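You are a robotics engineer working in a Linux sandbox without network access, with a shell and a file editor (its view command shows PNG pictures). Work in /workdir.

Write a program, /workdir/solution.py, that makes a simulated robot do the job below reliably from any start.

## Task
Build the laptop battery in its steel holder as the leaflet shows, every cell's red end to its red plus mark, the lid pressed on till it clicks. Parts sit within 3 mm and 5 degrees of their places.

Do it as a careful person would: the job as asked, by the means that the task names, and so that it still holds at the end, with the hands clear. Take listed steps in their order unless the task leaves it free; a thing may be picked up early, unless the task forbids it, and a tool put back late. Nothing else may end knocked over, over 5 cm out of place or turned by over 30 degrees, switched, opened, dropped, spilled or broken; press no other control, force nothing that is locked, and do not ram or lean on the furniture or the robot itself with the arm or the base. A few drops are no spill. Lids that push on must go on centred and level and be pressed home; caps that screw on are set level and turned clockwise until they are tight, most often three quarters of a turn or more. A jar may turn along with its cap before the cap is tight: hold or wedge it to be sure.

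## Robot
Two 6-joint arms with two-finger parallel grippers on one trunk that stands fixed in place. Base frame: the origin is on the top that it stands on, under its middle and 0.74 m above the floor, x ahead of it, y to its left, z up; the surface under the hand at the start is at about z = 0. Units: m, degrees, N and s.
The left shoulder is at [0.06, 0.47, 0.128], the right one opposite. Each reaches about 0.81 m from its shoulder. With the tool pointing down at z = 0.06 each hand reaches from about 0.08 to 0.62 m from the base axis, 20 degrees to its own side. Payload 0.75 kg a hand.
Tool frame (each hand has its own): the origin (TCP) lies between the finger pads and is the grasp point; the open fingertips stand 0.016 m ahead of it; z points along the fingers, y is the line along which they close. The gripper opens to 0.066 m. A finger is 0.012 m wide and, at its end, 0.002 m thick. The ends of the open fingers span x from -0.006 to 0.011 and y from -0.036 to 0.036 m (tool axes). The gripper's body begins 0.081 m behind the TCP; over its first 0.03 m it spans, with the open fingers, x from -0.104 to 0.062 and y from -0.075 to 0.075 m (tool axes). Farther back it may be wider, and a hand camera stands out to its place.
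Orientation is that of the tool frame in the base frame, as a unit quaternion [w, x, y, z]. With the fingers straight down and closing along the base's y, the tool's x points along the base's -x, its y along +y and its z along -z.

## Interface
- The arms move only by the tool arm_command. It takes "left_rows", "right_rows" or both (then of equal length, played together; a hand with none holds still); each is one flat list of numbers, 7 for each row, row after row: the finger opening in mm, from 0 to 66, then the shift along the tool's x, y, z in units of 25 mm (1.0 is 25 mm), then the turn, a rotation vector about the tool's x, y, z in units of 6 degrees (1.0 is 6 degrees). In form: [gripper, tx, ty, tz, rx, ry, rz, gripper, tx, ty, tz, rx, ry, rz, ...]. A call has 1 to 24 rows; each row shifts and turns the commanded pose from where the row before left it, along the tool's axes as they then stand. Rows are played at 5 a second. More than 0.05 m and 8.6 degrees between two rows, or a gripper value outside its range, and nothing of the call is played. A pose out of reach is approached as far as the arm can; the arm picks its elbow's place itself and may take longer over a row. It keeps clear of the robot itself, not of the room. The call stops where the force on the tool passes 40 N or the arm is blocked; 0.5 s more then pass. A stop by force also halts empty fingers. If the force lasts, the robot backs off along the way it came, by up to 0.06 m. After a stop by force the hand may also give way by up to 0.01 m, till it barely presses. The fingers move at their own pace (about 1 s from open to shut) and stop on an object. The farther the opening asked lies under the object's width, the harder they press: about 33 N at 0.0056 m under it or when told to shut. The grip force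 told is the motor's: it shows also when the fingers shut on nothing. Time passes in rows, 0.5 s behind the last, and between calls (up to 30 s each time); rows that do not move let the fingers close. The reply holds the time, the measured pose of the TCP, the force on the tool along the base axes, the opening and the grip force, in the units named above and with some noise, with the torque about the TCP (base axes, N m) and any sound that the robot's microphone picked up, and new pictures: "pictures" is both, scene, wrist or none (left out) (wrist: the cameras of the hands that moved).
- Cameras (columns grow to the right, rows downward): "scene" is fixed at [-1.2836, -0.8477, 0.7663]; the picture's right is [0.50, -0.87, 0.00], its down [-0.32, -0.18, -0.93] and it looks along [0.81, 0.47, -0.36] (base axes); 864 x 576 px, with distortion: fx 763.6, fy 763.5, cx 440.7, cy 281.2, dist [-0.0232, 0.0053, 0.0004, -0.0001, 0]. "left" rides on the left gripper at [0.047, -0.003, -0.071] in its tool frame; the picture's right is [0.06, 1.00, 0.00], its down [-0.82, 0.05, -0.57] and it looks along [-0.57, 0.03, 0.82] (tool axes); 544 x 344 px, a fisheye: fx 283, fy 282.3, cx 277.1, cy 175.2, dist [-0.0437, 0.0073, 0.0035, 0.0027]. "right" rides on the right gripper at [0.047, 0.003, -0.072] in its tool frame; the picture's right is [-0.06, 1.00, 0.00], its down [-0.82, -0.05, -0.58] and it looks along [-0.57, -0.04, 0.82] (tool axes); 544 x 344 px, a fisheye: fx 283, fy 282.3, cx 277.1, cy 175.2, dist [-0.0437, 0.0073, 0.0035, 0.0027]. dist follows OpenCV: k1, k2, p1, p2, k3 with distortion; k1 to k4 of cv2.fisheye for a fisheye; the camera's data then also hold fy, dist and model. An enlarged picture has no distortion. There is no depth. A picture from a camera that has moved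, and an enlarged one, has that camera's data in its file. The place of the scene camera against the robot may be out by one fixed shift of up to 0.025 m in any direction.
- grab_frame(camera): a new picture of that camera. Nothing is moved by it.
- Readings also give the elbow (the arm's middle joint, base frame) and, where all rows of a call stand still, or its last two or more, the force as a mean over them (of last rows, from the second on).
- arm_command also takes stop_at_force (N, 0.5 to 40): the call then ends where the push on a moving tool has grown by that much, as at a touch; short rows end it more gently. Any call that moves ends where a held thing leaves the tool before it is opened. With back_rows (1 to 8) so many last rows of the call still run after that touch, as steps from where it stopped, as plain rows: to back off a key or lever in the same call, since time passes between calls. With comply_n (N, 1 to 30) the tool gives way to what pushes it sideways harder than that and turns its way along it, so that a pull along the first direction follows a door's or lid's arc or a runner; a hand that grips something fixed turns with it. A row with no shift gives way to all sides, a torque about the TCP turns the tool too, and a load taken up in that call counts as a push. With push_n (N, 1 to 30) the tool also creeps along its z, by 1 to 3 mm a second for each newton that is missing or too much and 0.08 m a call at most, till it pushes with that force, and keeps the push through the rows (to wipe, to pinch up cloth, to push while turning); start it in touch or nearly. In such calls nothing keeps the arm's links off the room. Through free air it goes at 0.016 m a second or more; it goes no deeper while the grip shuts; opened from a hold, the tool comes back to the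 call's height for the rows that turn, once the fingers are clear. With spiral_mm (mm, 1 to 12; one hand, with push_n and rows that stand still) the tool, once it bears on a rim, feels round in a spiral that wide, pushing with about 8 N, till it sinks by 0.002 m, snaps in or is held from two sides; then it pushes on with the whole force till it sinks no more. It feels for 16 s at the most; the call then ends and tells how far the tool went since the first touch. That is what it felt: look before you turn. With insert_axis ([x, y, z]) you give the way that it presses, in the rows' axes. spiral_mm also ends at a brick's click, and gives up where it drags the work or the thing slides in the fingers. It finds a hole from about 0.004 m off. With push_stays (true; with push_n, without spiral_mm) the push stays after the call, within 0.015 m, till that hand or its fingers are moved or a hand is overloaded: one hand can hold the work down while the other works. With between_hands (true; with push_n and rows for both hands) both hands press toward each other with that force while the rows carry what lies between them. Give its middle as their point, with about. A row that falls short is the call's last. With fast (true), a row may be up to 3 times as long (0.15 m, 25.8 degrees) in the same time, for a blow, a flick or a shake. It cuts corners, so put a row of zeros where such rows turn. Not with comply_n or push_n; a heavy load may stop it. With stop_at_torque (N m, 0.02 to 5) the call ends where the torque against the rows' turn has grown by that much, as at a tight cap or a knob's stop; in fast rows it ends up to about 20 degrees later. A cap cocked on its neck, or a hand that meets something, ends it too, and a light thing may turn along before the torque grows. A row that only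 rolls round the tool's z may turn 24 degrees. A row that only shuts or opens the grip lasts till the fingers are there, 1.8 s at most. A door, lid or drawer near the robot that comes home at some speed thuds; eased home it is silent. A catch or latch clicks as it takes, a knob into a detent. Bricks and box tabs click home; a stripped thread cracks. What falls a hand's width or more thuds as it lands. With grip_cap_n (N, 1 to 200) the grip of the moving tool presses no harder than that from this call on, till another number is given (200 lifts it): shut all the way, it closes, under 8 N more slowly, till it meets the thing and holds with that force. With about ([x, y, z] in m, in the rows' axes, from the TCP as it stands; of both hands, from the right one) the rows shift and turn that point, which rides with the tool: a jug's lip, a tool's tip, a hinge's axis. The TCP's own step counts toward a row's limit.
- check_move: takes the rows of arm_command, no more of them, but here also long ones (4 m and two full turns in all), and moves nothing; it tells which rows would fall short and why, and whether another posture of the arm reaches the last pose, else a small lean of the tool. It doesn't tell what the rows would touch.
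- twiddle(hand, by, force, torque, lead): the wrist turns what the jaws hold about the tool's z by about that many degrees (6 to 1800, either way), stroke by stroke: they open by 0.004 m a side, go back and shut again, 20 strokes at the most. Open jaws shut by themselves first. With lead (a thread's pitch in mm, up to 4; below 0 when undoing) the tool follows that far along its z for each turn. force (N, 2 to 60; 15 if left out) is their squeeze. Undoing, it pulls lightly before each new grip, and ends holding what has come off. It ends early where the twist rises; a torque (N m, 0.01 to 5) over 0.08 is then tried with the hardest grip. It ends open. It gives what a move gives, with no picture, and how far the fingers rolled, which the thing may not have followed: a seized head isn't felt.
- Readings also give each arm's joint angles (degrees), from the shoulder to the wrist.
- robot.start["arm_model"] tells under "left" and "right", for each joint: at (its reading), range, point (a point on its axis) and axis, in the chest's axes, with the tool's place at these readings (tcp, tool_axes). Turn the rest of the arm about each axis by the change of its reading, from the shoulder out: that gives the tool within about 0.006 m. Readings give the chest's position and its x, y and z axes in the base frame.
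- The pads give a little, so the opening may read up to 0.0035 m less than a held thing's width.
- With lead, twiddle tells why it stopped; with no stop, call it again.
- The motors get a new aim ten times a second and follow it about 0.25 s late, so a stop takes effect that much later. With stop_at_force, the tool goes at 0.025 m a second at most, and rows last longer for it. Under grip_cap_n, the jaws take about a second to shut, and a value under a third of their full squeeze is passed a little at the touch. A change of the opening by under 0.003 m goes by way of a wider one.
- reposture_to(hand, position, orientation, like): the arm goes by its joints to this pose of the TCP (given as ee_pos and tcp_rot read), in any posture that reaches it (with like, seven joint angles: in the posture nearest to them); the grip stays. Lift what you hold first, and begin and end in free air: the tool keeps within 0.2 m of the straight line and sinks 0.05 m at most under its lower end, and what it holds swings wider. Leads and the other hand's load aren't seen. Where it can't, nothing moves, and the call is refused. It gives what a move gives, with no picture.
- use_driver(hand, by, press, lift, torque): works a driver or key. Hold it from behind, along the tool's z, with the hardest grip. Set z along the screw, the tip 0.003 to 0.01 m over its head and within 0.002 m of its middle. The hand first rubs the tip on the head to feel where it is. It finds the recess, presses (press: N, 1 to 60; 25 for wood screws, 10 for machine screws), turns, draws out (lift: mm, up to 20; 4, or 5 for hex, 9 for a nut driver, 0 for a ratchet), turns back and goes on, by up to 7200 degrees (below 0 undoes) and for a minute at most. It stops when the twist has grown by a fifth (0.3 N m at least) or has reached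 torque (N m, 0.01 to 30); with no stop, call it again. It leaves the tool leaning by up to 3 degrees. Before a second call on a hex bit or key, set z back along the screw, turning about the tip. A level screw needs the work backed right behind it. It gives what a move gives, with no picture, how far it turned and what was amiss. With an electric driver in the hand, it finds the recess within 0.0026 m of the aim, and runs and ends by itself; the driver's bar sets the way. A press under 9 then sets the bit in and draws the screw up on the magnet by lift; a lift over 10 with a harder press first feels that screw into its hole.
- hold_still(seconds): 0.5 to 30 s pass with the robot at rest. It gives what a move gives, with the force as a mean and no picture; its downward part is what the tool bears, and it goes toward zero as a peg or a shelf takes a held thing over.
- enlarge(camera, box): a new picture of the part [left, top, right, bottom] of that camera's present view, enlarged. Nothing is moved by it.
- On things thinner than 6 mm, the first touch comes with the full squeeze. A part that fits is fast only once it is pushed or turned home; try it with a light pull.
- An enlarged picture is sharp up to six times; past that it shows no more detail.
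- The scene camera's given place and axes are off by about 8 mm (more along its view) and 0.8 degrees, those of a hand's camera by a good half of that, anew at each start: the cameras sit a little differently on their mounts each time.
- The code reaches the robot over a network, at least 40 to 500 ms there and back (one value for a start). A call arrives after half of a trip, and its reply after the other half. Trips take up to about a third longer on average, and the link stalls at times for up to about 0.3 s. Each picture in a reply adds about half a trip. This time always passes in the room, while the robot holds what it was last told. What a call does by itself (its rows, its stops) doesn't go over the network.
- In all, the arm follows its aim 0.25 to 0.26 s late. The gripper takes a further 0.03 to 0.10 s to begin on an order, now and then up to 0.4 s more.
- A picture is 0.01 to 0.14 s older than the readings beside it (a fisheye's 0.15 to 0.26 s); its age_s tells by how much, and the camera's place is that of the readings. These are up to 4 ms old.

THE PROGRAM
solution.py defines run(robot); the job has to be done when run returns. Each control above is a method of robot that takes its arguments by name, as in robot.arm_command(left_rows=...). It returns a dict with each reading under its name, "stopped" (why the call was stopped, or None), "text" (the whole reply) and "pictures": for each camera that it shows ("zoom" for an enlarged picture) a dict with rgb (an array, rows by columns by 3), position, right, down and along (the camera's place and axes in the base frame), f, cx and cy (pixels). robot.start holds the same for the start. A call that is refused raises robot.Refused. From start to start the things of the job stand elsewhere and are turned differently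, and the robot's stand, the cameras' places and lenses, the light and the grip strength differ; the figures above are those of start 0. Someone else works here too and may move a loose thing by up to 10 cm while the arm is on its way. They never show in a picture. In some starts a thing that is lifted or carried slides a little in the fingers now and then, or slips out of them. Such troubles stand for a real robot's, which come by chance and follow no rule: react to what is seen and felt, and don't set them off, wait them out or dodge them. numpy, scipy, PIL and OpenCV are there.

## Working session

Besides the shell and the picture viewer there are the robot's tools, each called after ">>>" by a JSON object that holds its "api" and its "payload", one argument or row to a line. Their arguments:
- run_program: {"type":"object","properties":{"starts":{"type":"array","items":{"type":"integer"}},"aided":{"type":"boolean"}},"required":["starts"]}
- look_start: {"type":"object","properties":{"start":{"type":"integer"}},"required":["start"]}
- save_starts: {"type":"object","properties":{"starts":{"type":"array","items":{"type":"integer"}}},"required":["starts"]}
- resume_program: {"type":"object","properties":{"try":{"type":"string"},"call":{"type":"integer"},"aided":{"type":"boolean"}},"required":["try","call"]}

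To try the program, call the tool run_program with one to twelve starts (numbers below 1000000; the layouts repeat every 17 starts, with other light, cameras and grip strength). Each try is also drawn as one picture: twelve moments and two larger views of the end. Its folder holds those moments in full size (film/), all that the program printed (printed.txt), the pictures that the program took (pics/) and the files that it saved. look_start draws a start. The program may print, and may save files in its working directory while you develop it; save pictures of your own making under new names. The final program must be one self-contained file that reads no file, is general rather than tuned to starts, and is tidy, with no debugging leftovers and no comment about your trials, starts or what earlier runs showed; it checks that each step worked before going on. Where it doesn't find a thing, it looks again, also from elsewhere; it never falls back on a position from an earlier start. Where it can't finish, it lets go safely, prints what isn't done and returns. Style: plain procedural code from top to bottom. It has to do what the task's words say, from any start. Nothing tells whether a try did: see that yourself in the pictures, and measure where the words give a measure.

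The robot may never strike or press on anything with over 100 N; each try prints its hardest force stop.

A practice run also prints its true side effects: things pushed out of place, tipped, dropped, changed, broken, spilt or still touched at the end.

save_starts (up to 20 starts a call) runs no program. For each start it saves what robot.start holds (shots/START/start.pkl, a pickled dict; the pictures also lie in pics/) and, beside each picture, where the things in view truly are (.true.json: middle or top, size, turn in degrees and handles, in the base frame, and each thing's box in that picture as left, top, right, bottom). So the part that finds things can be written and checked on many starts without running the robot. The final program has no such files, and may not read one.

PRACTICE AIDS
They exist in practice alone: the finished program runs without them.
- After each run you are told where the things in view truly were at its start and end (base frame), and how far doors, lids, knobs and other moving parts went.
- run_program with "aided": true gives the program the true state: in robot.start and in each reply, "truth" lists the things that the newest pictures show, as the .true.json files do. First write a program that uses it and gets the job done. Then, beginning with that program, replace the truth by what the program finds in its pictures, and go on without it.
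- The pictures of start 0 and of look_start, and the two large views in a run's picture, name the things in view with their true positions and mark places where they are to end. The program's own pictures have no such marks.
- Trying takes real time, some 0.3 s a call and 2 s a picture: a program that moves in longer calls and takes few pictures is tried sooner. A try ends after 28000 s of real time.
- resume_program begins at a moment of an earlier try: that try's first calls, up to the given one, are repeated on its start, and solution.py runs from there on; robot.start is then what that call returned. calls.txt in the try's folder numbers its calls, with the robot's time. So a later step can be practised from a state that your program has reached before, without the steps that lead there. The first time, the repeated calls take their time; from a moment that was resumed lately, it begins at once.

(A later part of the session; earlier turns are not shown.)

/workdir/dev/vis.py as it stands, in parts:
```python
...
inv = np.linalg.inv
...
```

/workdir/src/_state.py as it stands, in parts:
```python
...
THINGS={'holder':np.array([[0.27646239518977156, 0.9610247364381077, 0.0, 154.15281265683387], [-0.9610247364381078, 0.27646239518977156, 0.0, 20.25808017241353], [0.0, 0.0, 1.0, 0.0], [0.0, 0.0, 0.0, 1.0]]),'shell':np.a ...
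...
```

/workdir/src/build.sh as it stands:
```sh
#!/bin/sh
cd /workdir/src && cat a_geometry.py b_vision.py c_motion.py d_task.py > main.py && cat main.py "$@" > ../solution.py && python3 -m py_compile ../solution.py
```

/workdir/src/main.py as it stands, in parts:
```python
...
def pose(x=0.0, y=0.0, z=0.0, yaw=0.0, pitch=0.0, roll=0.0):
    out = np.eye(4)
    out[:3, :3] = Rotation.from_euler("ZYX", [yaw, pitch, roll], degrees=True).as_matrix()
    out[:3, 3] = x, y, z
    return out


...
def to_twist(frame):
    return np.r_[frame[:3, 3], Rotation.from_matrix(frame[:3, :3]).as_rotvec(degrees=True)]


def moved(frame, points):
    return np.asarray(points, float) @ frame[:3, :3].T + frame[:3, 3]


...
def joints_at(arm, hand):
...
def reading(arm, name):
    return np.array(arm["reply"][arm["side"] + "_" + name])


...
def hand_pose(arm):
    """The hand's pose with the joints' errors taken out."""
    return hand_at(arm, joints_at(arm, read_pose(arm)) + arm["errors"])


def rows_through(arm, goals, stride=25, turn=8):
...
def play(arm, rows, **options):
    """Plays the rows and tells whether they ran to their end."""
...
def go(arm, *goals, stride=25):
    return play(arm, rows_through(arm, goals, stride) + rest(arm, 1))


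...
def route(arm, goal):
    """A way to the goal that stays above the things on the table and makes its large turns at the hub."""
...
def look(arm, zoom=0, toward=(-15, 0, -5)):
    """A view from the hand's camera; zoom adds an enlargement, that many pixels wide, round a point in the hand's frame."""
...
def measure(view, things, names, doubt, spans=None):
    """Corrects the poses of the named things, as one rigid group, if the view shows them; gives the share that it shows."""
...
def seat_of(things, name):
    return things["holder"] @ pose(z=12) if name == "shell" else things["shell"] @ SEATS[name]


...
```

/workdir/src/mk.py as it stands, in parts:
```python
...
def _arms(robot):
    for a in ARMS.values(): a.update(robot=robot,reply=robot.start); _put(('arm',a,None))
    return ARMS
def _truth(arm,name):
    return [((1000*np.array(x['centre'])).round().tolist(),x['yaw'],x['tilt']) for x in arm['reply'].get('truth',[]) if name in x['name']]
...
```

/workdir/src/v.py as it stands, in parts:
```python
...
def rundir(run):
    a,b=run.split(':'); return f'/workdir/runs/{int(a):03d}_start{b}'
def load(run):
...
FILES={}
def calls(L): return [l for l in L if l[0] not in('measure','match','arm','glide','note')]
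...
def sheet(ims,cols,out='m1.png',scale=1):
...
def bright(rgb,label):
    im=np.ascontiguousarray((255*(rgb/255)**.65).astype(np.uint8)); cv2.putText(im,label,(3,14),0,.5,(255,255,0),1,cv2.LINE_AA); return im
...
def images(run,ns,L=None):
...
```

```bash
cd /workdir/src && cat > e1.py <<'E'
def _run(robot):
    arm=_arms(robot)['right']; things=THINGS; arm['opening']=0; arm['held']='shell'
    H0=hand_pose(arm); arm['grasp']=inv(H0)@things['shell']
    def show(tag):
        view=look(arm); things['shell']=view['hand']@arm['grasp']
        s=measure(view,things,['shell'],(4,.5,2,1,15,2),(5,0,0,0,14,0)); arm['grasp']=inv(view['hand'])@things['shell']
        print(tag,arm['reply']['time_s'],view['hand'][:3,3].round(1),'%.2f'%s,to_twist(arm['grasp']@pose(yaw=180)).round(1),_truth(arm,'shell'),reading(arm,'opening'))
    go(arm,pose(z=25)@hand_pose(arm),stride=5)
    rows=rows_through(arm,route(arm,pose(z=38)@seat_of(things,'shell')@inv(arm['grasp'])))
    for a,b in((0,2),(2,5),(5,10),(10,13),(13,18),(18,24)):
        play(arm,rows[a:b]); show(b)
E
python3 mk.py 14:0 60 e1.py
```

```text
(no output)
```

>>> {"api": "resume_program", "payload": {
  "try": "014_start0",
  "call": 60,
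  "aided": true
}}

```text
start 0: the program ran to its end; ended at 122 s after 13 calls; force stops 0; side effects: bp shell is still touched; picture: runs/016_start0/film.png
truly, at the start (base frame, m): steel battery holder middle [0.151, 0.02, 0.009], turned -74.0 degrees; lower battery shell middle [-0.009, -0.273, 0.006], turned -90.0 degrees; contact plate middle [0.189, -0.157, 0.014], turned -95.0 degrees; contact plate middle [0.186, -0.197, 0.014], turned -95.0 degrees; protection board middle [0.181, -0.285, 0.013], turned -95.0 degrees; lithium cell middle [0.052, 0.328, 0.014], turned -8.0 degrees; lithium cell middle [0.045, 0.279, 0.014], turned 172.0 degrees; lithium cell middle [0.039, 0.229, 0.014], turned -8.0 degrees; lithium cell middle [0.151, 0.315, 0.014], turned -8.0 degrees; lithium cell middle [0.144, 0.265, 0.014], turned -8.0 degrees; lithium cell middle [0.138, 0.216, 0.014], turned 172.0 degrees; battery lid middle [0.076, -0.241, 0.007], turned -86.0 degrees; slotted parts rack middle [0.182, -0.245, 0.007], turned -95.0 degrees; leaflet middle [0.415, -0.091, 0.133], turned -102.0 degrees; cell rack middle [0.095, 0.272, 0.004], turned -98.0 degrees
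truly, at the end (base frame, m): steel battery holder middle [0.151, 0.02, 0.009], turned -74.0 degrees; lower battery shell middle [0.148, 0.016, 0.058], turned -74.0 degrees; contact plate middle [0.259, -0.117, 0.014], turned -77.0 degrees; contact plate middle [0.268, -0.156, 0.014], turned -77.0 degrees; protection board middle [0.291, -0.241, 0.013], turned -77.0 degrees; lithium cell middle [0.052, 0.328, 0.014], turned -8.0 degrees; lithium cell middle [0.045, 0.279, 0.014], turned 172.0 degrees; lithium cell middle [0.039, 0.229, 0.014], turned -8.0 degrees; lithium cell middle [0.151, 0.315, 0.014], turned -8.0 degrees; lithium cell middle [0.144, 0.265, 0.014], turned -8.0 degrees; lithium cell middle [0.138, 0.216, 0.014], turned 172.0 degrees; battery lid middle [0.119, -0.139, 0.007], turned -12.0 degrees; cell rack middle [0.095, 0.272, 0.004], turned -98.0 degrees; slotted parts rack middle [0.28, -0.203, 0.007], turned -77.0 degrees; leaflet middle [0.444, -0.085, 0.133], turned -95.0 degrees
2 108.2 [ -13.5 -277.8   69.7] 0.90 [  2.5   0.   -4.3   0.3 -24.7  -1. ] [([-13.0, -280.0, 71.0], -93.0, 23)] 0.0539
5 111.1 [  52.2 -256.7   72.8] 0.91 [ -0.9   0.3  -7.4   0.8 -36.1  -1.9] [([52.0, -263.0, 70.0], -92.0, 35)] 0.0541
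10 113.8 [ 149.9 -220.2   70.6] 0.93 [ -1.1   0.2  -7.3   0.9 -35.   -1.9] [([148.0, -225.0, 69.0], -93.0, 33)] 0.0541
13 116.1 [ 151.6 -216.2   70.5] 0.92 [ -2.    0.2  -7.    0.7 -29.3  -2.1] [([152.0, -222.0, 69.0], -77.0, 30)] 0.0541
18 119.1 [ 153.2 -101.5   72.5] 0.94 [ -2.1   0.2  -7.    0.5 -28.7  -2.1] [([152.0, -107.0, 72.0], -76.0, 29)] 0.0541
24 122.1 [149.3  22.7  58.1] 0.96 [ -3.6  -0.1  -6.2  -0.5 -17.8  -0.9] [([148.0, 16.0, 58.0], -74.0, 19)] 0.0539
```

```bash
cd /workdir/src && ls ../runs/016_start0/film; python3 - <<'E'
from v import *
fs=sorted(glob.glob('/workdir/runs/016_start0/film/*'))
ims=[]
for f in fs[:6]:
    im=cv2.imread(f)[...,::-1]; print(im.shape)
    ims.append(bright(cv2.resize(im[280:440,430:650],None,fx=2.4,fy=2.4,interpolation=cv2.INTER_CUBIC),f[-12:]))
L=load('14:0'); ims+=images('14:0',[40,42,44],L)
sheet(ims,3)
E
```

```text
00_103s.png
01_103s.png
02_108s.png
03_108s.png
04_108s.png
05_115s.png
06_115s.png
07_122s.png
08_122s.png
09_122s.png
10_122s.png
11_122s.png
(400, 640, 3)
(400, 640, 3)
(400, 640, 3)
(400, 640, 3)
(400, 640, 3)
(400, 640, 3)
```

View /workdir/pics/m1.png

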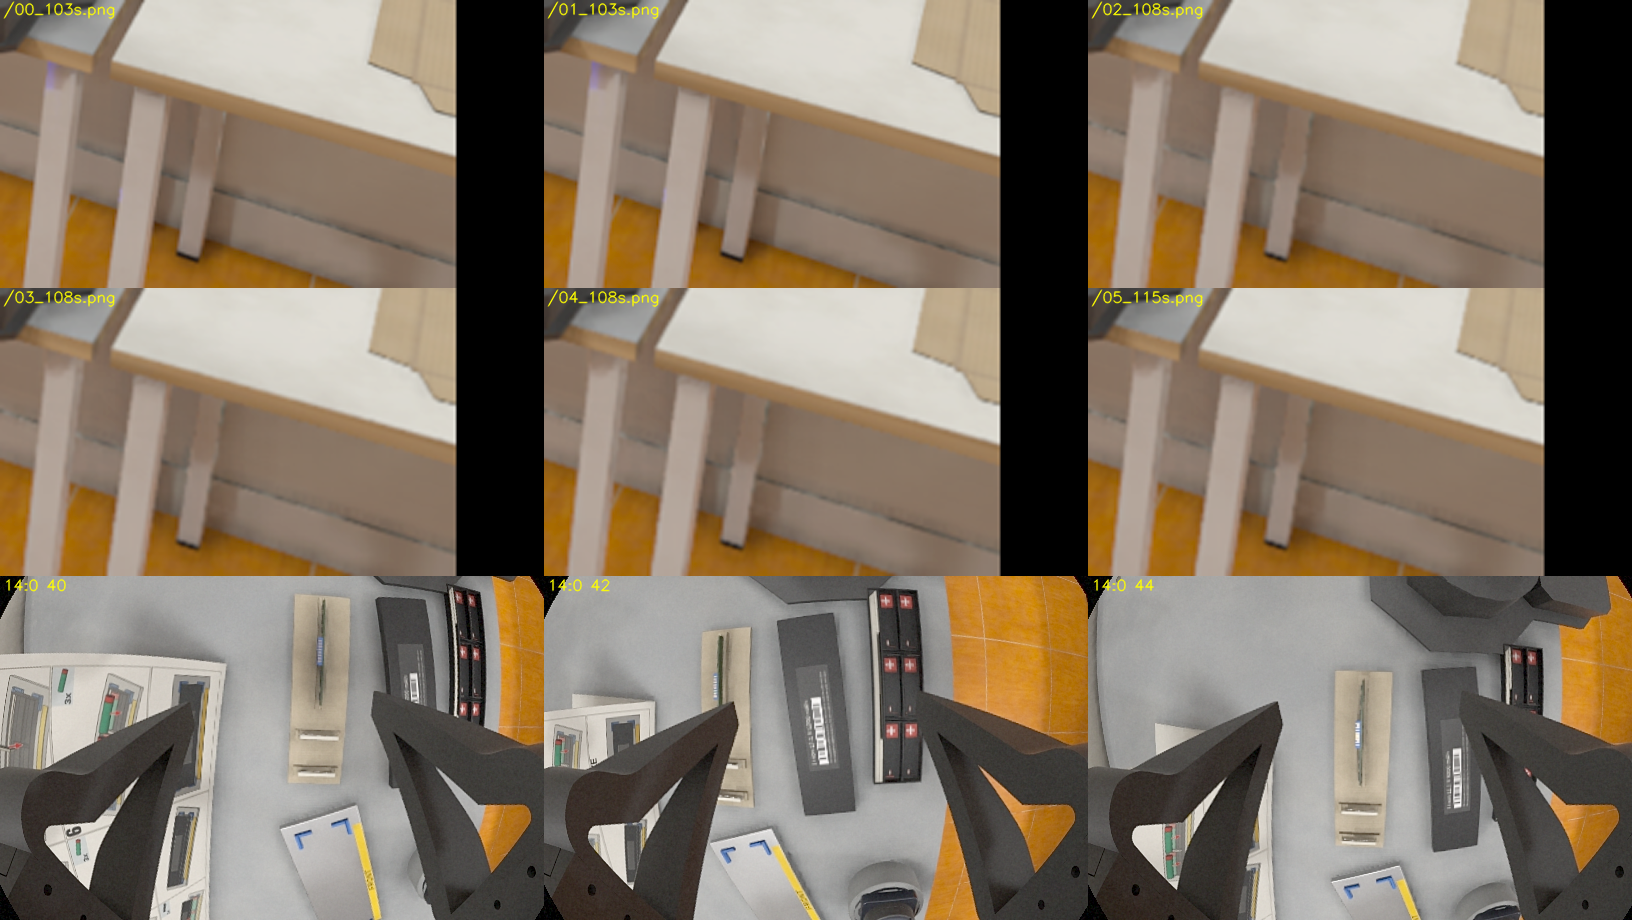

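```bash
cd /workdir/src && python3 - <<'E'
from v import *
import json
for s in range(17):
    T={}
    for f in glob.glob(f'/workdir/shots/{s}/pics/*.true.json'):
        d=json.load(open(f)); d=d if isinstance(d,list) else d.get('things',d)
        for x in d: T[x['name']]=x
    out=[]
    for n,h in (('lower battery shell',(107,27.6)),('battery lid',(109,29.5)),('slotted parts rack',(105,30)),('steel battery holder',(125,48))):
        if n not in T: continue
        c=1000*np.array(T[n]['centre']); P=pose(*c,T[n]['yaw'])
        d=[norm(np.maximum(np.abs(moved(inv(P),p)[:2])-h,0)) for p in ((60,470*np.sign(c[1]),0),(0,0,0))]
        out.append('%s (%4d %4d %4d) b%3d m%3d'%(n.split()[-1],c[0],c[1],T[n]['yaw'],*d))
    print(s,' | '.join(out))
for run in('14:0','14:2'):
  L=load(run); C=calls(L); arms={k['side']:k for t,k,r in L if t=='arm'}
  for n in range(50,len(C)):
    t,k,r=C[n]
    if t!='arm_command' or C[n-1][0]!='arm_command': continue
    s='left' if 'left_rows' in k else 'right'; a=arms[s]; rows=np.reshape(k[s+'_rows'],(-1,7))
    if len(rows) in(6,7) and abs(rows[:,3].sum()*25+25)<1.5 and (run=='14:0'):
        a['reply']=C[n-1][2]; A=hand_pose(a); a['reply']=r; B=hand_pose(a)
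        R=pose(yaw=np.degrees(np.arctan2(*(A[:2,3]-a['shoulder'][:2])[::-1])))[:3,:3]
        print(n,s[0],int(norm(A[:2,3]-a['shoulder'][:2])),((B[:3,3]-A[:3,3])@R).round(1),(to_twist(B@inv(A))[3:]@R).round(1),(joints_at(a,B)-joints_at(a,A)).round(1),(joints_at(a,pose(z=25)@A)-joints_at(a,A)).round(1))
E
```

```text
0 shell (  -9 -273  -90) b 99 m166 | lid (  76 -241  -86) b118 m139 | rack ( 182 -245  -95) b148 m212 | holder ( 151   20  -74) b332 m102
1 shell ( 251  230   87) b214 m250 | lid ( 165  234   90) b147 m184 | rack (  -9  196   98) b174 m 90 | holder ( 178  -45   78) b315 m135
2 shell (  -4 -280  -93) b 91 m172 | lid (  84 -275  -89) b 85 m174 | rack ( 189 -279  -88) b133 m234 | holder ( 138    7  -99) b335 m 87
3 shell ( -23 -226  -91) b148 m119 | lid ( 106 -284  -96) b 80 m193 | rack ( 216 -251  -91) b168 m237 | holder ( 142    8  -76) b343 m 91
4 shell (  -3 -273  -84) b 96 m164 | lid (  99 -290  -90) b 71 m193 | rack ( 232 -305  -74) b180 m274 | holder ( 145   18  -74) b332 m 96
5 shell (   2 -300  -89) b 69 m192 | lid ( 112 -256  -89) b107 m168 | rack ( 211 -282  -99) b137 m263 | holder ( 129   31  -89) b315 m 81
6 shell (  -7 -288  -77) b 85 m177 | lid ( 110 -259  -91) b104 m170 | rack ( 215 -313 -103) b119 m292 | holder ( 122   22  -88) b324 m 74
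7 shell (   0 -171  -92) b194 m 63 | lid ( 125 -260  -90) b107 m178 | rack ( 216 -249  -85) b176 m230 | holder ( 147   21  -71) b328 m 97
8 shell ( -14 -284  -90) b 91 m177 | lid (  87 -284  -91) b 77 m184 | rack ( 222 -282  -68) b190 m249 | holder ( 152   14  -96) b331 m101
9 shell ( 250  254   90) b195 m266 | lid ( 100  246   83) b114 m152 | holder ( 165  -52  113) b304 m 83
10 shell (  -8 -247 -101) b128 m137 | lid ( 162 -280 -108) b103 m236 | rack ( 297 -268  -89) b230 m311 | holder ( 157   23  -81) b331 m110
11 shell ( -23 -292  -93) b 92 m185 | lid (  64 -242  -91) b119 m137 | rack ( 203 -299  -88) b133 m258 | holder ( 143   21 -101) b322 m 88
12 shell (   9 -286  -86) b 80 m178 | lid (  90 -288  -91) b 73 m189 | rack ( 235 -296  -75) b184 m270 | holder ( 142   12 -103) b331 m 87
13 shell (  -9 -232  -80) b139 m121 | lid (  91 -295  -89) b 65 m195 | rack ( 199 -303  -86) b131 m257 | holder ( 149   19 -102) b325 m 93
14 shell (   6 -265  -98) b103 m155 | lid ( 103 -281  -93) b 82 m188 | rack ( 206 -303  -77) b151 m257 | holder ( 150   -2  -70) b345 m 92
15 shell ( -18 -260  -87) b113 m151 | lid (  94 -241  -85) b118 m145 | rack ( 221 -278  -94) b152 m262 | holder ( 157   24  -72) b329 m108
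16 shell ( -19 -267  -84) b107 m157 | lid ( 101 -270 -106) b 94 m187 | rack ( 211 -306  -93) b130 m273 | holder ( 158   19 -114) b334 m 88
61 r 211 [-7.  -0.3 19. ] [-0.1  1.4 -0. ] [-0.  -3.7 -1.3 -0.   6.5 -0.1] [ 0.  -4.4 -2.2  0.1  6.6 -0.1]
90 r 494 [-10.2  -2.7   6.7] [-0.3  3.1  0. ] [-0.2 -0.2 -0.9 -0.2  4.2 -0.3] [ 0.  -1.8 -1.9  0.1  3.7 -0.2]
113 r 339 [-6.5  0.2 16.3] [ 0.   1.6 -0.1] [-0.  -2.  -1.1 -0.   4.7  0.2] [ 0.  -2.9 -1.9 -0.   4.8  0.1]
140 r 525 [-3.1 -0.2 14.1] [-0.1  1.3 -0.1] [-0.  -0.4 -2.  -0.   3.7  0. ] [ 0.  -1.4 -2.4  0.   3.8 -0.1]
162 r 295 [-5.8 -0.1 16.9] [-0.1  1.2 -0. ] [ 0.1 -2.5 -1.1 -0.2  4.8  0.2] [ 0.  -3.3 -2.  -0.   5.3  0. ]
192 r 463 [-5.1  1.6  7.6] [ 0.1  2.  -0.1] [ 0.2 -0.2 -1.3  0.2  3.5  0.1] [ 0.  -1.9 -2.   0.1  3.9 -0.2]
214 r 213 [-6.6 -1.1 20. ] [-0.2  1.3 -0.4] [-0.1 -3.7 -1.6 -0.4  6.6  0.6] [ 0.  -4.1 -2.4 -0.1  6.5  0.2]
237 r 504 [-5.4 -0.4 11. ] [-0.1  1.8 -0.1] [-0.  -0.4 -1.4 -0.1  3.6  0.1] [ 0.  -1.5 -2.3 -0.   3.8  0. ]
260 l 269 [-6.   0.1 18.3] [0.1 1.4 0. ] [-0.1 -2.8 -1.3  0.1  5.5 -0.1] [ 0.  -3.6 -2.  -0.   5.6  0.1]
287 l 537 [-2.3 -1.1 12.1] [-0.2  1.5 -0.1] [-0.   0.1 -2.6 -0.2  4.   0.1] [ 0.  -1.3 -2.5 -0.   3.8  0. ]
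310 l 245 [-5.7  0.3 18.5] [0.1 1.3 0.1] [ 0.  -3.1 -1.4 -0.   5.7 -0. ] [ 0.  -3.8 -2.2 -0.1  6.   0.1]
337 l 464 [-6.4 -1.3  8.4] [-0.   2.5 -0.1] [-0.1 -0.2 -1.5 -0.1  4.2 -0. ] [ 0.  -2.  -2.  -0.   3.9  0. ]
360 l 226 [-5.1  0.8 20. ] [ 0.1  1.4 -0.4] [ 0.  -3.2 -1.8  0.2  6.5  0.3] [ 0.  -4.1 -2.3  0.   6.3 -0. ]
385 l 388 [-8.5 -1.6 12.4] [-0.   2.3 -0.2] [-0.2 -1.3 -1.  -0.1  4.6  0. ] [ 0.  -2.5 -1.9 -0.1  4.5  0.1]
408 l 196 [-5.2 -0.5 19.9] [-0.2  1.  -0.5] [ 0.1 -3.8 -1.7 -0.3  6.6  0.7] [ 0.  -4.4 -2.5 -0.   6.9  0. ]
437 l 537 [-4.2 -0.3 11.7] [-0.   1.4 -0.1] [-0.  -0.4 -1.5 -0.   3.3  0. ] [ 0.  -1.3 -2.5 -0.   3.8  0. ]
461 l 186 [-5.1 -0.1 20.3] [-0.   0.9 -0.1] [-0.  -4.1 -1.7  0.   6.8  0.1] [ 0.  -4.6 -2.5  0.   7.1 -0. ]
487 l 464 [-5.6 -0.4  9.1] [-0.   2.  -0.1] [-0.  -0.4 -1.3  0.   3.7 -0. ] [ 0.  -1.9 -2.   0.   3.9 -0.1]
523 l 147 [ 8.1 -0.5 21.7] [-0.   0.2  0.2] [ 0.1 -2.1 -3.4 -0.2  5.7  0.2] [ 0.  -4.3 -2.  -0.1  6.3  0.3]
550 l 395 [-5.5 -0.4 13.4] [-0.   1.6 -0.2] [-0.1 -1.2 -1.2  0.1  4.   0. ] [ 0.  -2.3 -2.   0.   4.3 -0.1]
572 r 230 [-5.9 -0.1 18.9] [ 0.2  1.3 -0.1] [-0.2 -3.3 -1.3  0.3  6.  -0.3] [ 0.  -4.2 -2.1  0.   6.2 -0. ]
590 r 485 [-4.1 -0.5 10.4] [-0.1  1.6  0.1] [ 0.  -0.4 -1.5 -0.2  3.4  0. ] [ 0.  -1.7 -2.2 -0.   3.9  0.1]
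```

```bash
cd /workdir/src && cat > e1.py <<'E'
def _run(robot):
    arm=_arms(robot)['right']; things=THINGS; arm['opening']=0; arm['held']='shell'
    H0=hand_pose(arm); arm['grasp']=inv(H0)@things['shell']
    def show(tag):
        view=look(arm); things['shell']=view['hand']@arm['grasp']
        s=measure(view,things,['shell'],(4,.5,2,1,15,2),(5,0,0,0,14,0)); arm['grasp']=inv(view['hand'])@things['shell']
        print(tag,view['hand'][:3,3].round(1),'%.2f'%s,to_twist(arm['grasp']@pose(yaw=180)).round(1),moved(things['shell'],[(107,27.6,12),(107,-27.6,12)]).round(0).tolist())
    for p in((-8,-255,16),(-8,-215,18),(-8,-215,70),(60,-215,70),(60,-235,70),(60,-250,70),(60,-265,70),(60,-265,45),(60,-265,90),(60,-215,70),(160,-220,70),(154,20,60)):
        go(arm,pose(*p,90),stride=25 if p[2]>20 else 5); show(p)
E
python3 mk.py 14:0 60 e1.py; python3 - <<'E'
from v import *
ims=[bright(cv2.imread(f'/workdir/shots/{s}/pics/000_scene.png')[...,::-1],str(s)) for s in (5,13,12)]
sheet([cv2.resize(i[260:440,440:680],None,fx=2.25,fy=2.25,interpolation=cv2.INTER_CUBIC) for i in ims]+[bright(cv2.imread(f'/workdir/shots/{s}/pics/000_right.png')[...,::-1],str(s)) for s in (5,13,12)],3)
E
```

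```text
(no output)
```

>>> {"api": "resume_program", "payload": {
  "try": "014_start0",
  "call": 60
}}

```text
start 0: the program ran to its end; ended at 138 s after 24 calls; force stops 0; side effects: bp shell is still touched; picture: runs/017_start0/film.png
truly, at the start (base frame, m): steel battery holder middle [0.151, 0.02, 0.009], turned -74.0 degrees; lower battery shell middle [-0.009, -0.273, 0.006], turned -90.0 degrees; contact plate middle [0.189, -0.157, 0.014], turned -95.0 degrees; contact plate middle [0.186, -0.197, 0.014], turned -95.0 degrees; protection board middle [0.181, -0.285, 0.013], turned -95.0 degrees; lithium cell middle [0.052, 0.328, 0.014], turned -8.0 degrees; lithium cell middle [0.045, 0.279, 0.014], turned 172.0 degrees; lithium cell middle [0.039, 0.229, 0.014], turned -8.0 degrees; lithium cell middle [0.151, 0.315, 0.014], turned -8.0 degrees; lithium cell middle [0.144, 0.265, 0.014], turned -8.0 degrees; lithium cell middle [0.138, 0.216, 0.014], turned 172.0 degrees; battery lid middle [0.076, -0.241, 0.007], turned -86.0 degrees; slotted parts rack middle [0.182, -0.245, 0.007], turned -95.0 degrees; leaflet middle [0.415, -0.091, 0.133], turned -102.0 degrees; cell rack middle [0.095, 0.272, 0.004], turned -98.0 degrees
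truly, at the end (base frame, m): steel battery holder middle [0.151, 0.02, 0.009], turned -74.0 degrees; lower battery shell middle [0.155, 0.023, 0.064], turned -91.0 degrees; contact plate middle [0.189, -0.157, 0.014], turned -95.0 degrees; contact plate middle [0.186, -0.197, 0.014], turned -95.0 degrees; protection board middle [0.181, -0.285, 0.013], turned -95.0 degrees; lithium cell middle [0.052, 0.328, 0.014], turned -8.0 degrees; lithium cell middle [0.045, 0.279, 0.014], turned 172.0 degrees; lithium cell middle [0.039, 0.229, 0.014], turned -8.0 degrees; lithium cell middle [0.151, 0.315, 0.014], turned -8.0 degrees; lithium cell middle [0.144, 0.265, 0.014], turned -8.0 degrees; lithium cell middle [0.138, 0.216, 0.014], turned 172.0 degrees; battery lid middle [0.076, -0.241, 0.007], turned -86.0 degrees; cell rack middle [0.095, 0.272, 0.004], turned -98.0 degrees; leaflet middle [0.415, -0.091, 0.133], turned -102.0 degrees; slotted parts rack middle [0.182, -0.245, 0.007], turned -95.0 degrees
(-8, -255, 16) [  -8.4 -261.3   12. ] 0.88 [-0.1  0.1 -2.6  0.7  0.2 -0.1] [[20.0, -368.0, 23.0], [-36.0, -368.0, 23.0]]
(-8, -215, 18) [  -9.3 -215.7   18.3] 0.88 [-0.1  0.1 -2.6  0.7  0.2 -0.1] [[18.0, -323.0, 28.0], [-37.0, -323.0, 29.0]]
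(-8, -215, 70) [  -7.5 -215.1   66.3] 0.88 [-0.1  0.  -2.6  0.8  0.2 -0.1] [[20.0, -322.0, 77.0], [-35.0, -322.0, 78.0]]
(60, -215, 70) [  59.5 -209.8   73.6] 0.87 [-0.1  0.  -2.7  0.8  0.2 -0.1] [[87.0, -317.0, 81.0], [32.0, -317.0, 83.0]]
(60, -235, 70) [  61.1 -235.1   70.4] 0.88 [-0.1  0.1 -2.7  0.8  0.2 -0.1] [[88.0, -342.0, 79.0], [33.0, -342.0, 80.0]]
(60, -250, 70) [  60.3 -249.9   69.6] 0.88 [-0.1  0.1 -2.7  0.8  0.2 -0.1] [[87.0, -357.0, 79.0], [32.0, -357.0, 80.0]]
(60, -265, 70) [  60.2 -253.7   75.4] 0.88 [-0.1  0.  -2.7  0.7  0.1 -0.1] [[87.0, -361.0, 80.0], [32.0, -361.0, 80.0]]
(60, -265, 45) [  61.  -257.3   51.5] 0.86 [-0.7 -0.1 -3.   0.2 13.1 -0.6] [[87.0, -361.0, 80.0], [32.0, -360.0, 80.0]]
(60, -265, 90) [  62.3 -261.4   87.3] 0.56 [ 5.3  0.2 -4.1  0.2 -5.  -0.8] [[88.0, -364.0, 85.0], [33.0, -363.0, 85.0]]
(60, -215, 70) [  58.4 -243.5   57.6] 0.91 [ 5.  -0.2 -3.3 -0.  -4.3 -1.4] [[84.0, -346.0, 68.0], [29.0, -345.0, 69.0]]
(160, -220, 70) [ 154.2 -217.5   68.8] 0.92 [ 5.  -0.2 -3.3 -0.2 -4.3 -1.5] [[180.0, -321.0, 70.0], [125.0, -320.0, 70.0]]
(154, 20, 60) [158.1  19.3  60.3] 0.91 [ 4.9 -0.2 -3.3 -0.2 -4.3 -1.4] [[183.0, -84.0, 61.0], [128.0, -83.0, 61.0]]
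```

View /workdir/pics/m1.png

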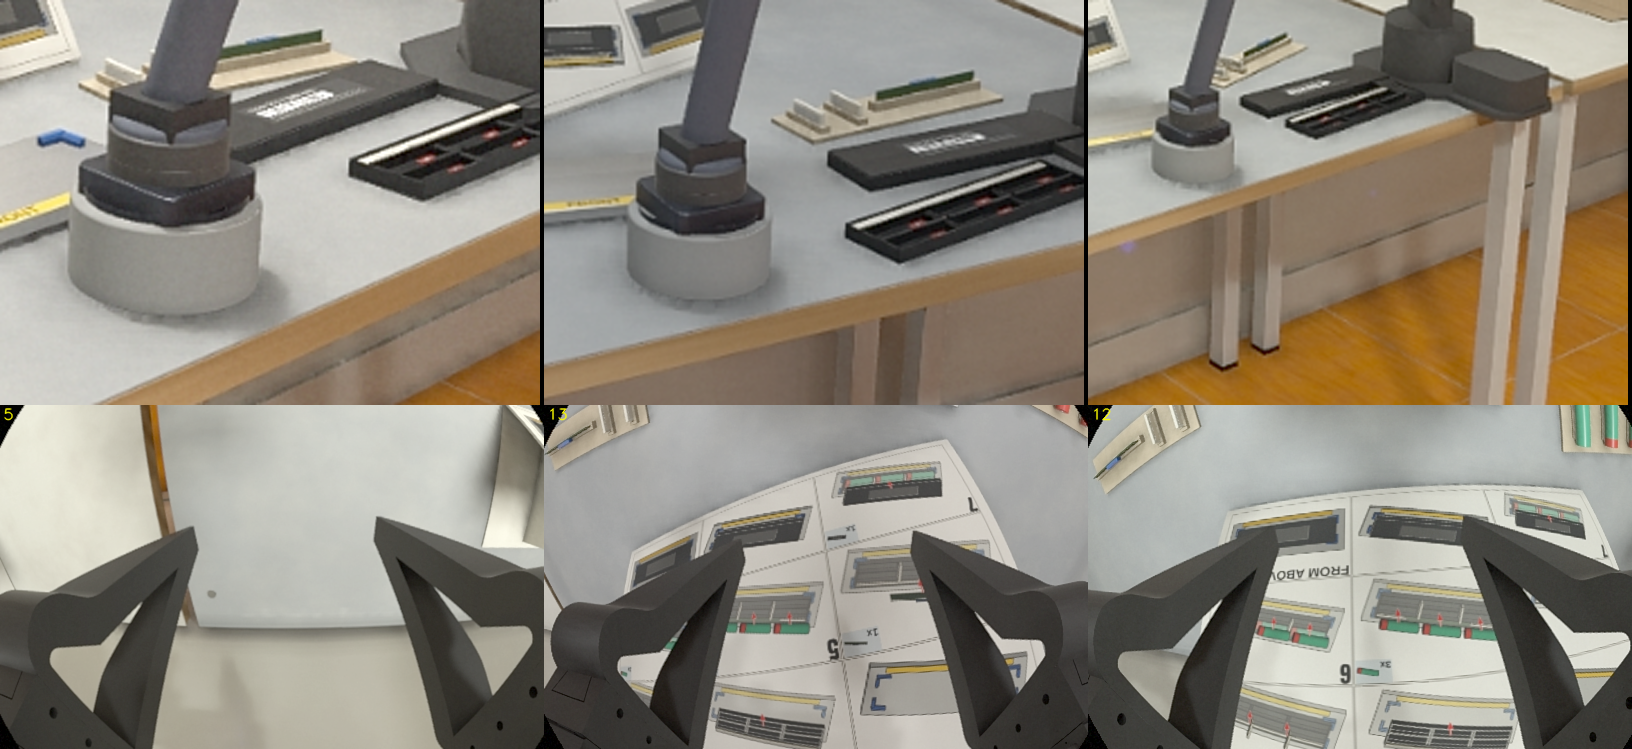

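```bash
cd /workdir/src && grep -v "stops so far" ../runs/014_start0/dev.txt | cut -c1-220 | sed -n 69,125p; python3 v.py 14:0 200 217 220 233-241
```

```text
217 measure board 1 0.69 [ 3.9  0.7  0.3  2.7  0.9 -0.3] 0.1s
217 measure holder 4 0.71 [-1.1 -0.8 -0.5 -0.  -0.1  0. ] 0.3s
220 measure board 1 0.37 [-2.3  0.1  0.  -0.2 -0.6  2.4] 0.1s
220 measure holder 4 0.76 [ 0.  -0.2 -0.1 -0.1 -0.2  0.1] 0.3s
233 glide 13 steps h=7.8 [-2.3  1.1  8.4 -2.   0.4 -0. ] [0.  2.9 6.9]
236 opening (12,) 12.1 0.1
240 measure holder 4 0.78 [ 0.3  0.4  0.2 -0.3 -0.2  0.1] 0.3s
240 measure board 1 0.66 [ 0.   0.4  0.  -0.  -0.   0.1] 0.1s
241 == pick cell 1 t= 44.8
244 measure cell 1 1 0.91 [ 0.9  0.2 -2.7  0.   0.   0.6] 0.1s
247 measure cell 1 1 0.75 [ 0.4 -0.4  1.5 -0.   0.2  0.2] 0.1s
247 measure cell 1 1 0.78 [ 0.4 -0.   0.1 -0.   0.   0. ] 0.1s
248 opening (28,) 27.900000000000002 0.0
258 glide 10 steps h=-0.5 [ 0.6 -0.8 -0.6 -0.2  0.1 -0.1] [ 0.  -0.2  0.5]
259 opening (0,) 16.9 33.2
260 == place cell 1 t= 347.8
264 measure cell 1 1 0.67 [ 0.5 -0.   0.4 -0.   0.8  0.2] 0.1s
264 measure holder 5 0.51 [ 7.2 -5.2 -0.4  0.   0.1 -0.4] 0.3s
267 measure cell 1 1 0.68 [ 0.1  0.  -0.1  0.   0.2 -0. ] 0.1s
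267 measure holder 5 0.68 [ 0.7 -0.  -0.   0.  -0.3  0.2] 0.3s
283 glide 16 steps h=3.4 [-0.6  0.6  3.5  0.8 -0.4  0. ] [-1.   1.5  2.4]
286 opening (21.5,) 21.8 0.1
290 measure holder 5 0.50 [-2.2 -0.1  1.   0.1 -0.4  0.1] 0.3s
290 measure cell 1 1 0.58 [-0.2  0.5  0.5 -0.   0.   0.3] 0.1s
290 == pick cell 2 t= 382.7
294 measure cell 2 1 1.00 [-1.  -0.8 -2.1 -0.   0.   0.8] 0.1s
297 measure cell 2 1 0.76 [ 1.7  0.2  0.6 -0.   0.1  0.1] 0.1s
297 measure cell 2 1 0.78 [ 0.3 -0.   0.  -0.   0.   0. ] 0.1s
298 opening (28,) 27.900000000000002 0.0
308 glide 10 steps h=-0.3 [ 0.2  0.6 -0.5 -0.1 -0.8 -0. ] [ 0.2 -0.7  0.4]
309 opening (0,) 16.9 32.6
310 == place cell 2 t= 409.3
314 measure cell 2 1 0.66 [ 0.  -0.   0.7 -0.   1.9  0.3] 0.2s
314 measure holder 6 0.77 [-1.5  0.2 -0.6  0.1  0.5  0.1] 0.7s
317 measure cell 2 1 0.71 [-0.  -0.   0.1  0.  -0.1  0. ] 0.1s
317 measure holder 6 0.72 [0.4 0.1 0.2 0.  0.3 0.1] 0.3s
333 glide 16 steps h=3.6 [ 1.2 -0.3  3.7 -0.1 -1.4 -0.1] [ 1.  -0.7  4.6]
336 opening (21.5,) 22.0 0.0
340 measure holder 6 0.63 [-1.  -0.2  0.3  0.1 -0.2 -0.3] 0.3s
340 measure cell 2 1 0.76 [-1.   0.3  1.5 -0.   1.4 -0.5] 0.1s
340 == pick cell 3 t= 443.2
343 measure cell 3 1 0.95 [-0.1 -0.6 -2.4  0.   0.   0.8] 0.1s
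346 measure cell 3 1 0.89 [ 0.4  0.4  0.7 -0.   0.2 -0. ] 0.1s
346 measure cell 3 1 0.88 [-0.2 -0.   0.1 -0.   0.   0. ] 0.1s
347 opening (28,) 27.7 0.0
358 glide 11 steps h=-0.6 [-0.   0.7 -0.6 -0.4 -0.5  0.2] [0.  0.4 0.4]
359 opening (0,) 16.9 33.0
360 == place cell 3 t= 468.7
363 measure cell 3 1 0.72 [ 2.3 -0.   0.2 -0.   3.3  0.2] 0.1s
363 measure holder 7 0.73 [ 0.4 -0.1 -0.7 -0.  -0.3  0.1] 0.5s
366 measure cell 3 1 0.76 [-0.2  0.   0.  -0.   0.   0.1] 0.1s
366 measure holder 7 0.73 [ 0.4  0.1  0.5 -0.   0.1 -0. ] 0.3s
381 glide 15 steps h=4.4 [ 0.5 -0.2  4.6  0.2 -1.3 -0.1] [ 0.6 -2.4  5.2]
384 opening (21.5,) 22.0 0.0
388 measure holder 7 0.74 [ 0.4 -0.4 -0.3  0.1  0.2  0. ] 0.3s
388 measure cell 3 1 0.54 [-1.8  0.2  1.1 -0.  -0.1 -0.5] 0.1s
388 == pick cell 4 t= 500.1
```

View /workdir/pics/m1.png

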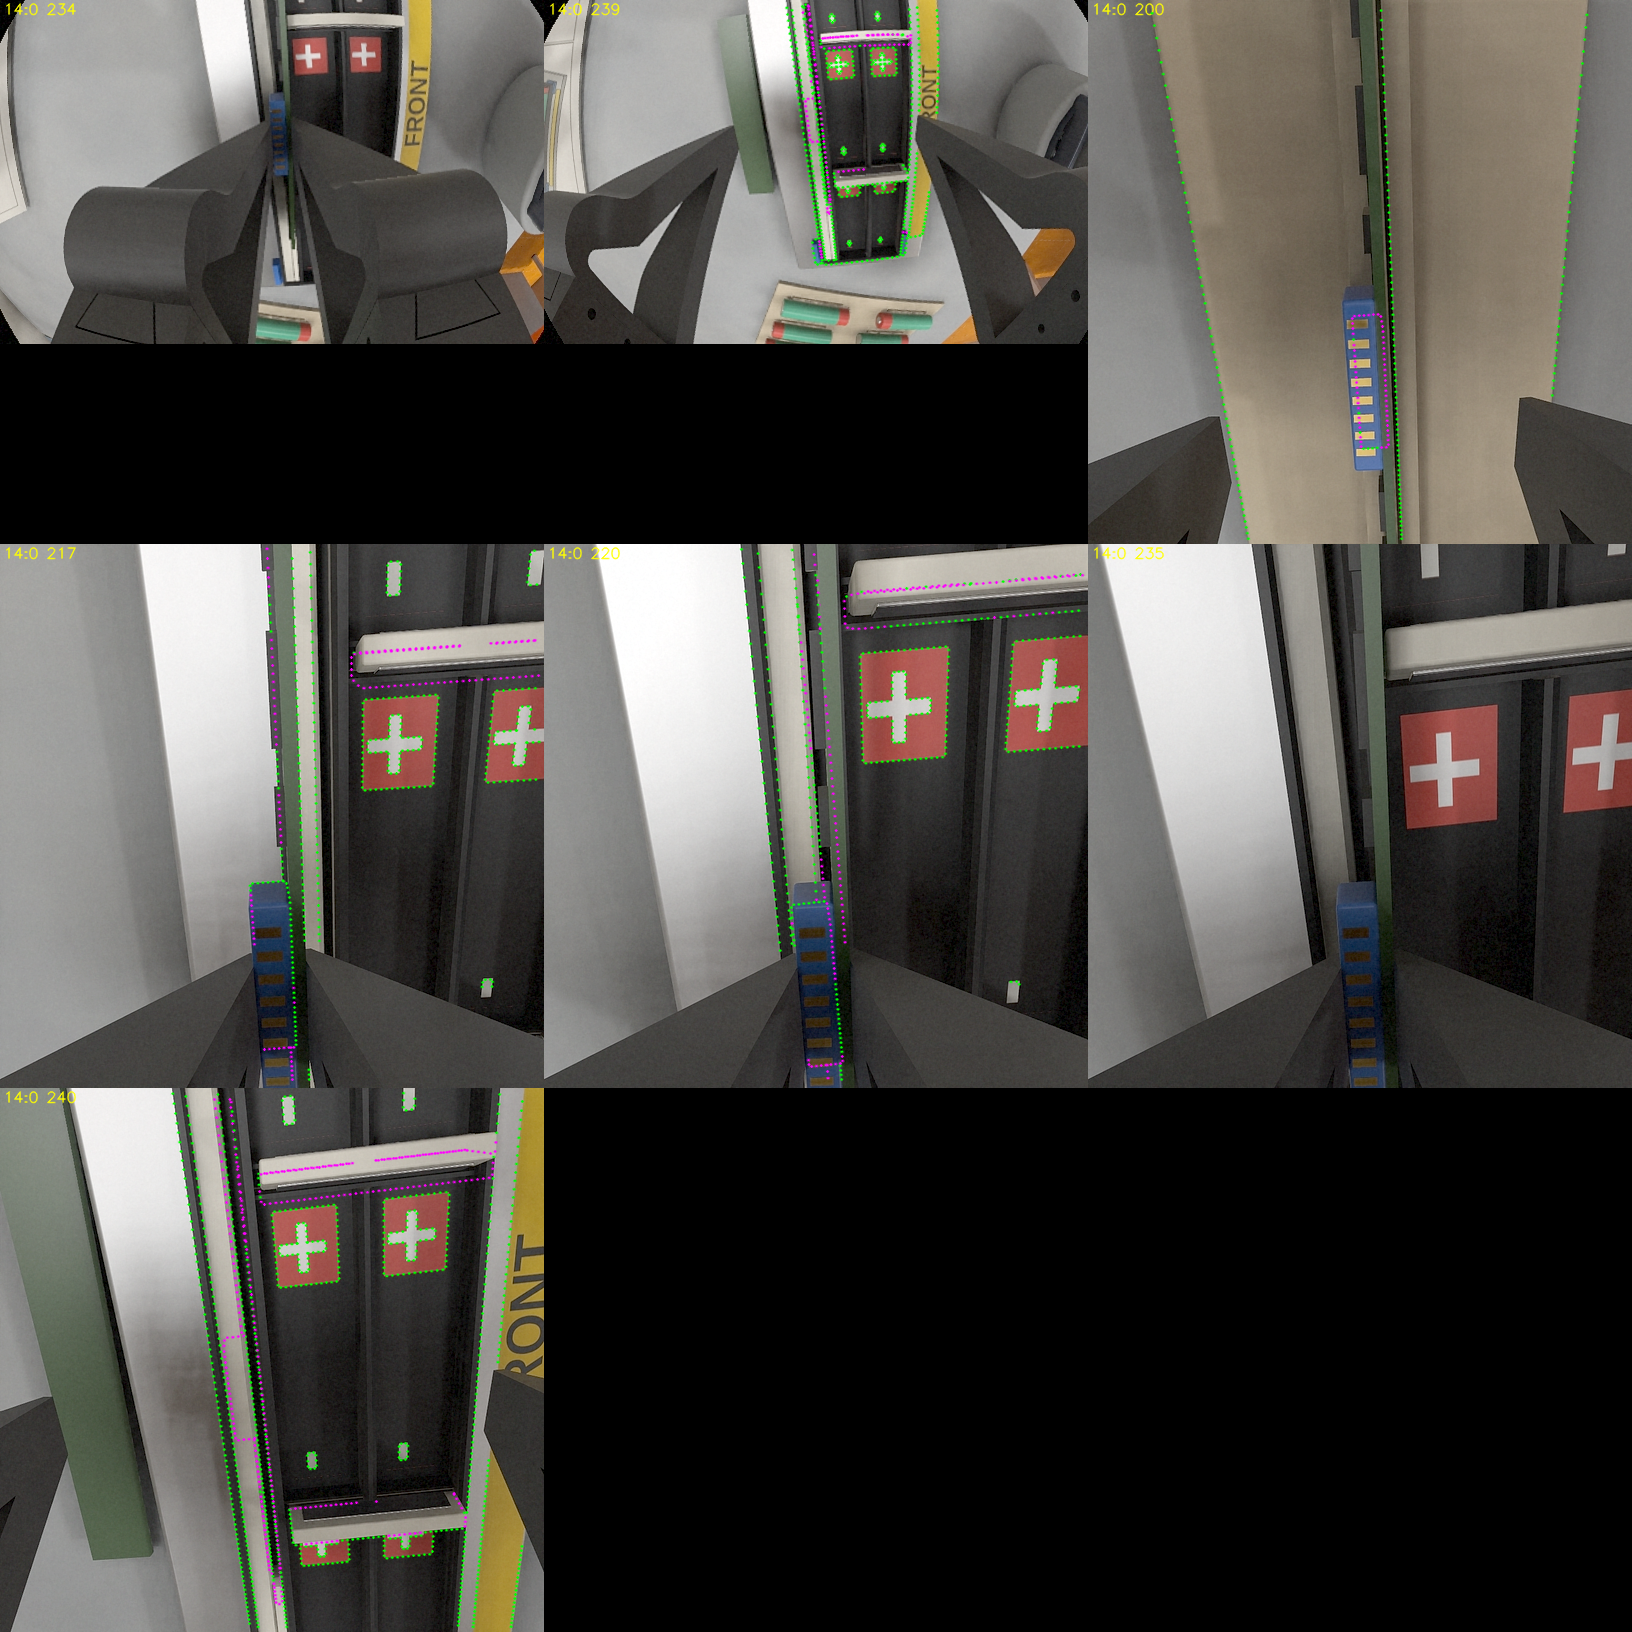

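```bash
cd /workdir/src && python3 v.py 14:0 148 165 297 317 335 340
```

```text
(no output)
```

View /workdir/pics/m1.png

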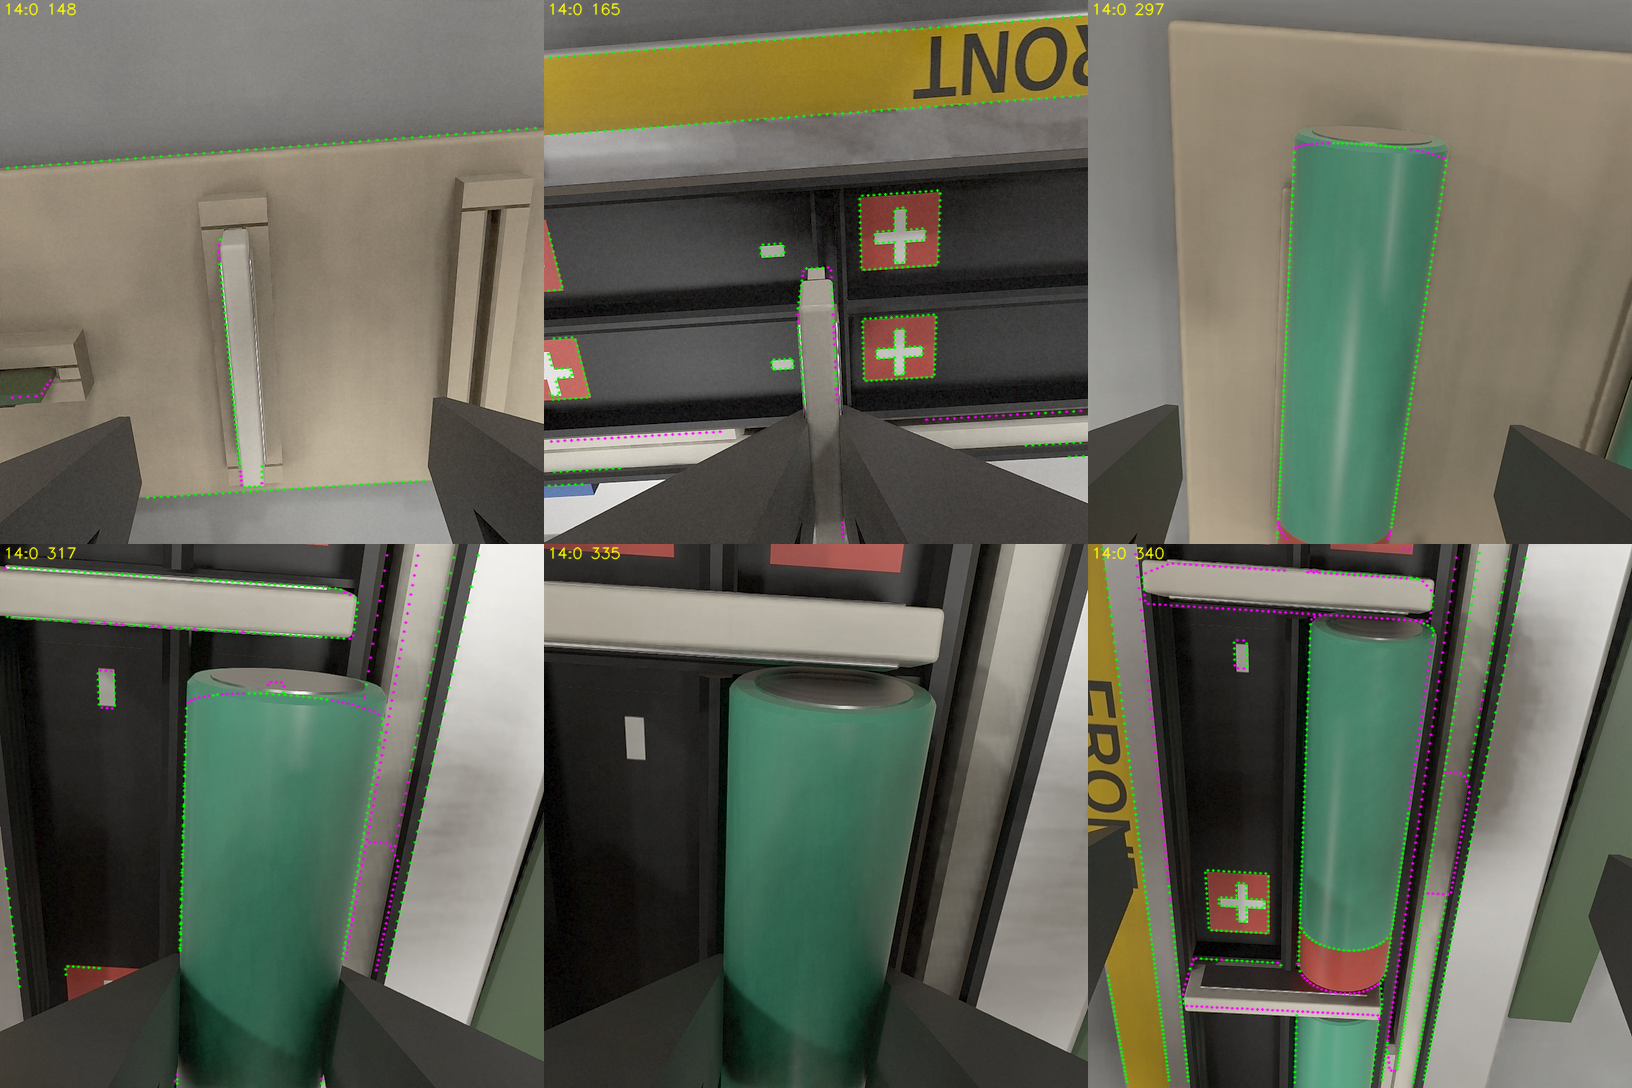

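```bash
cd /workdir/src && python3 - <<'E'
from v import *
L=load('14:0')
def pic(n,run='14:0'): return cv2.imread(rundir(run)+'/pics/'+FILES[run]['%03d_zoom.png'%n])[...,::-1]
zs=sorted(int(f[:3]) for f in FILES['14:0'] if 'zoom' in f); print(zs)
ims=[bright(cv2.resize(pic(n)[y:y+s,x:x+s],(400,400),interpolation=cv2.INTER_CUBIC),str(n)) for n,x,y,s in((168,190,240,170),(119,190,280,170),(143,0,0,544),(99,0,0,544),(366,140,60,300),(267,140,60,300),(346,0,0,544),(388,0,0,544),(290,0,0,544),(195,0,0,544),(zs[-1],0,0,544),(zs[-3],0,0,544))]
sheet(ims,4)
E
```

```text
[7, 28, 88, 93, 99, 116, 119, 138, 143, 148, 165, 168, 190, 195, 200, 217, 220, 235, 240, 247, 264, 267, 285, 290, 297, 314, 317, 335, 340, 346, 363, 366, 383, 388, 395, 412, 415, 435, 440, 447, 465, 468, 485, 490, 503, 527, 530, 548, 553, 588, 593]
```

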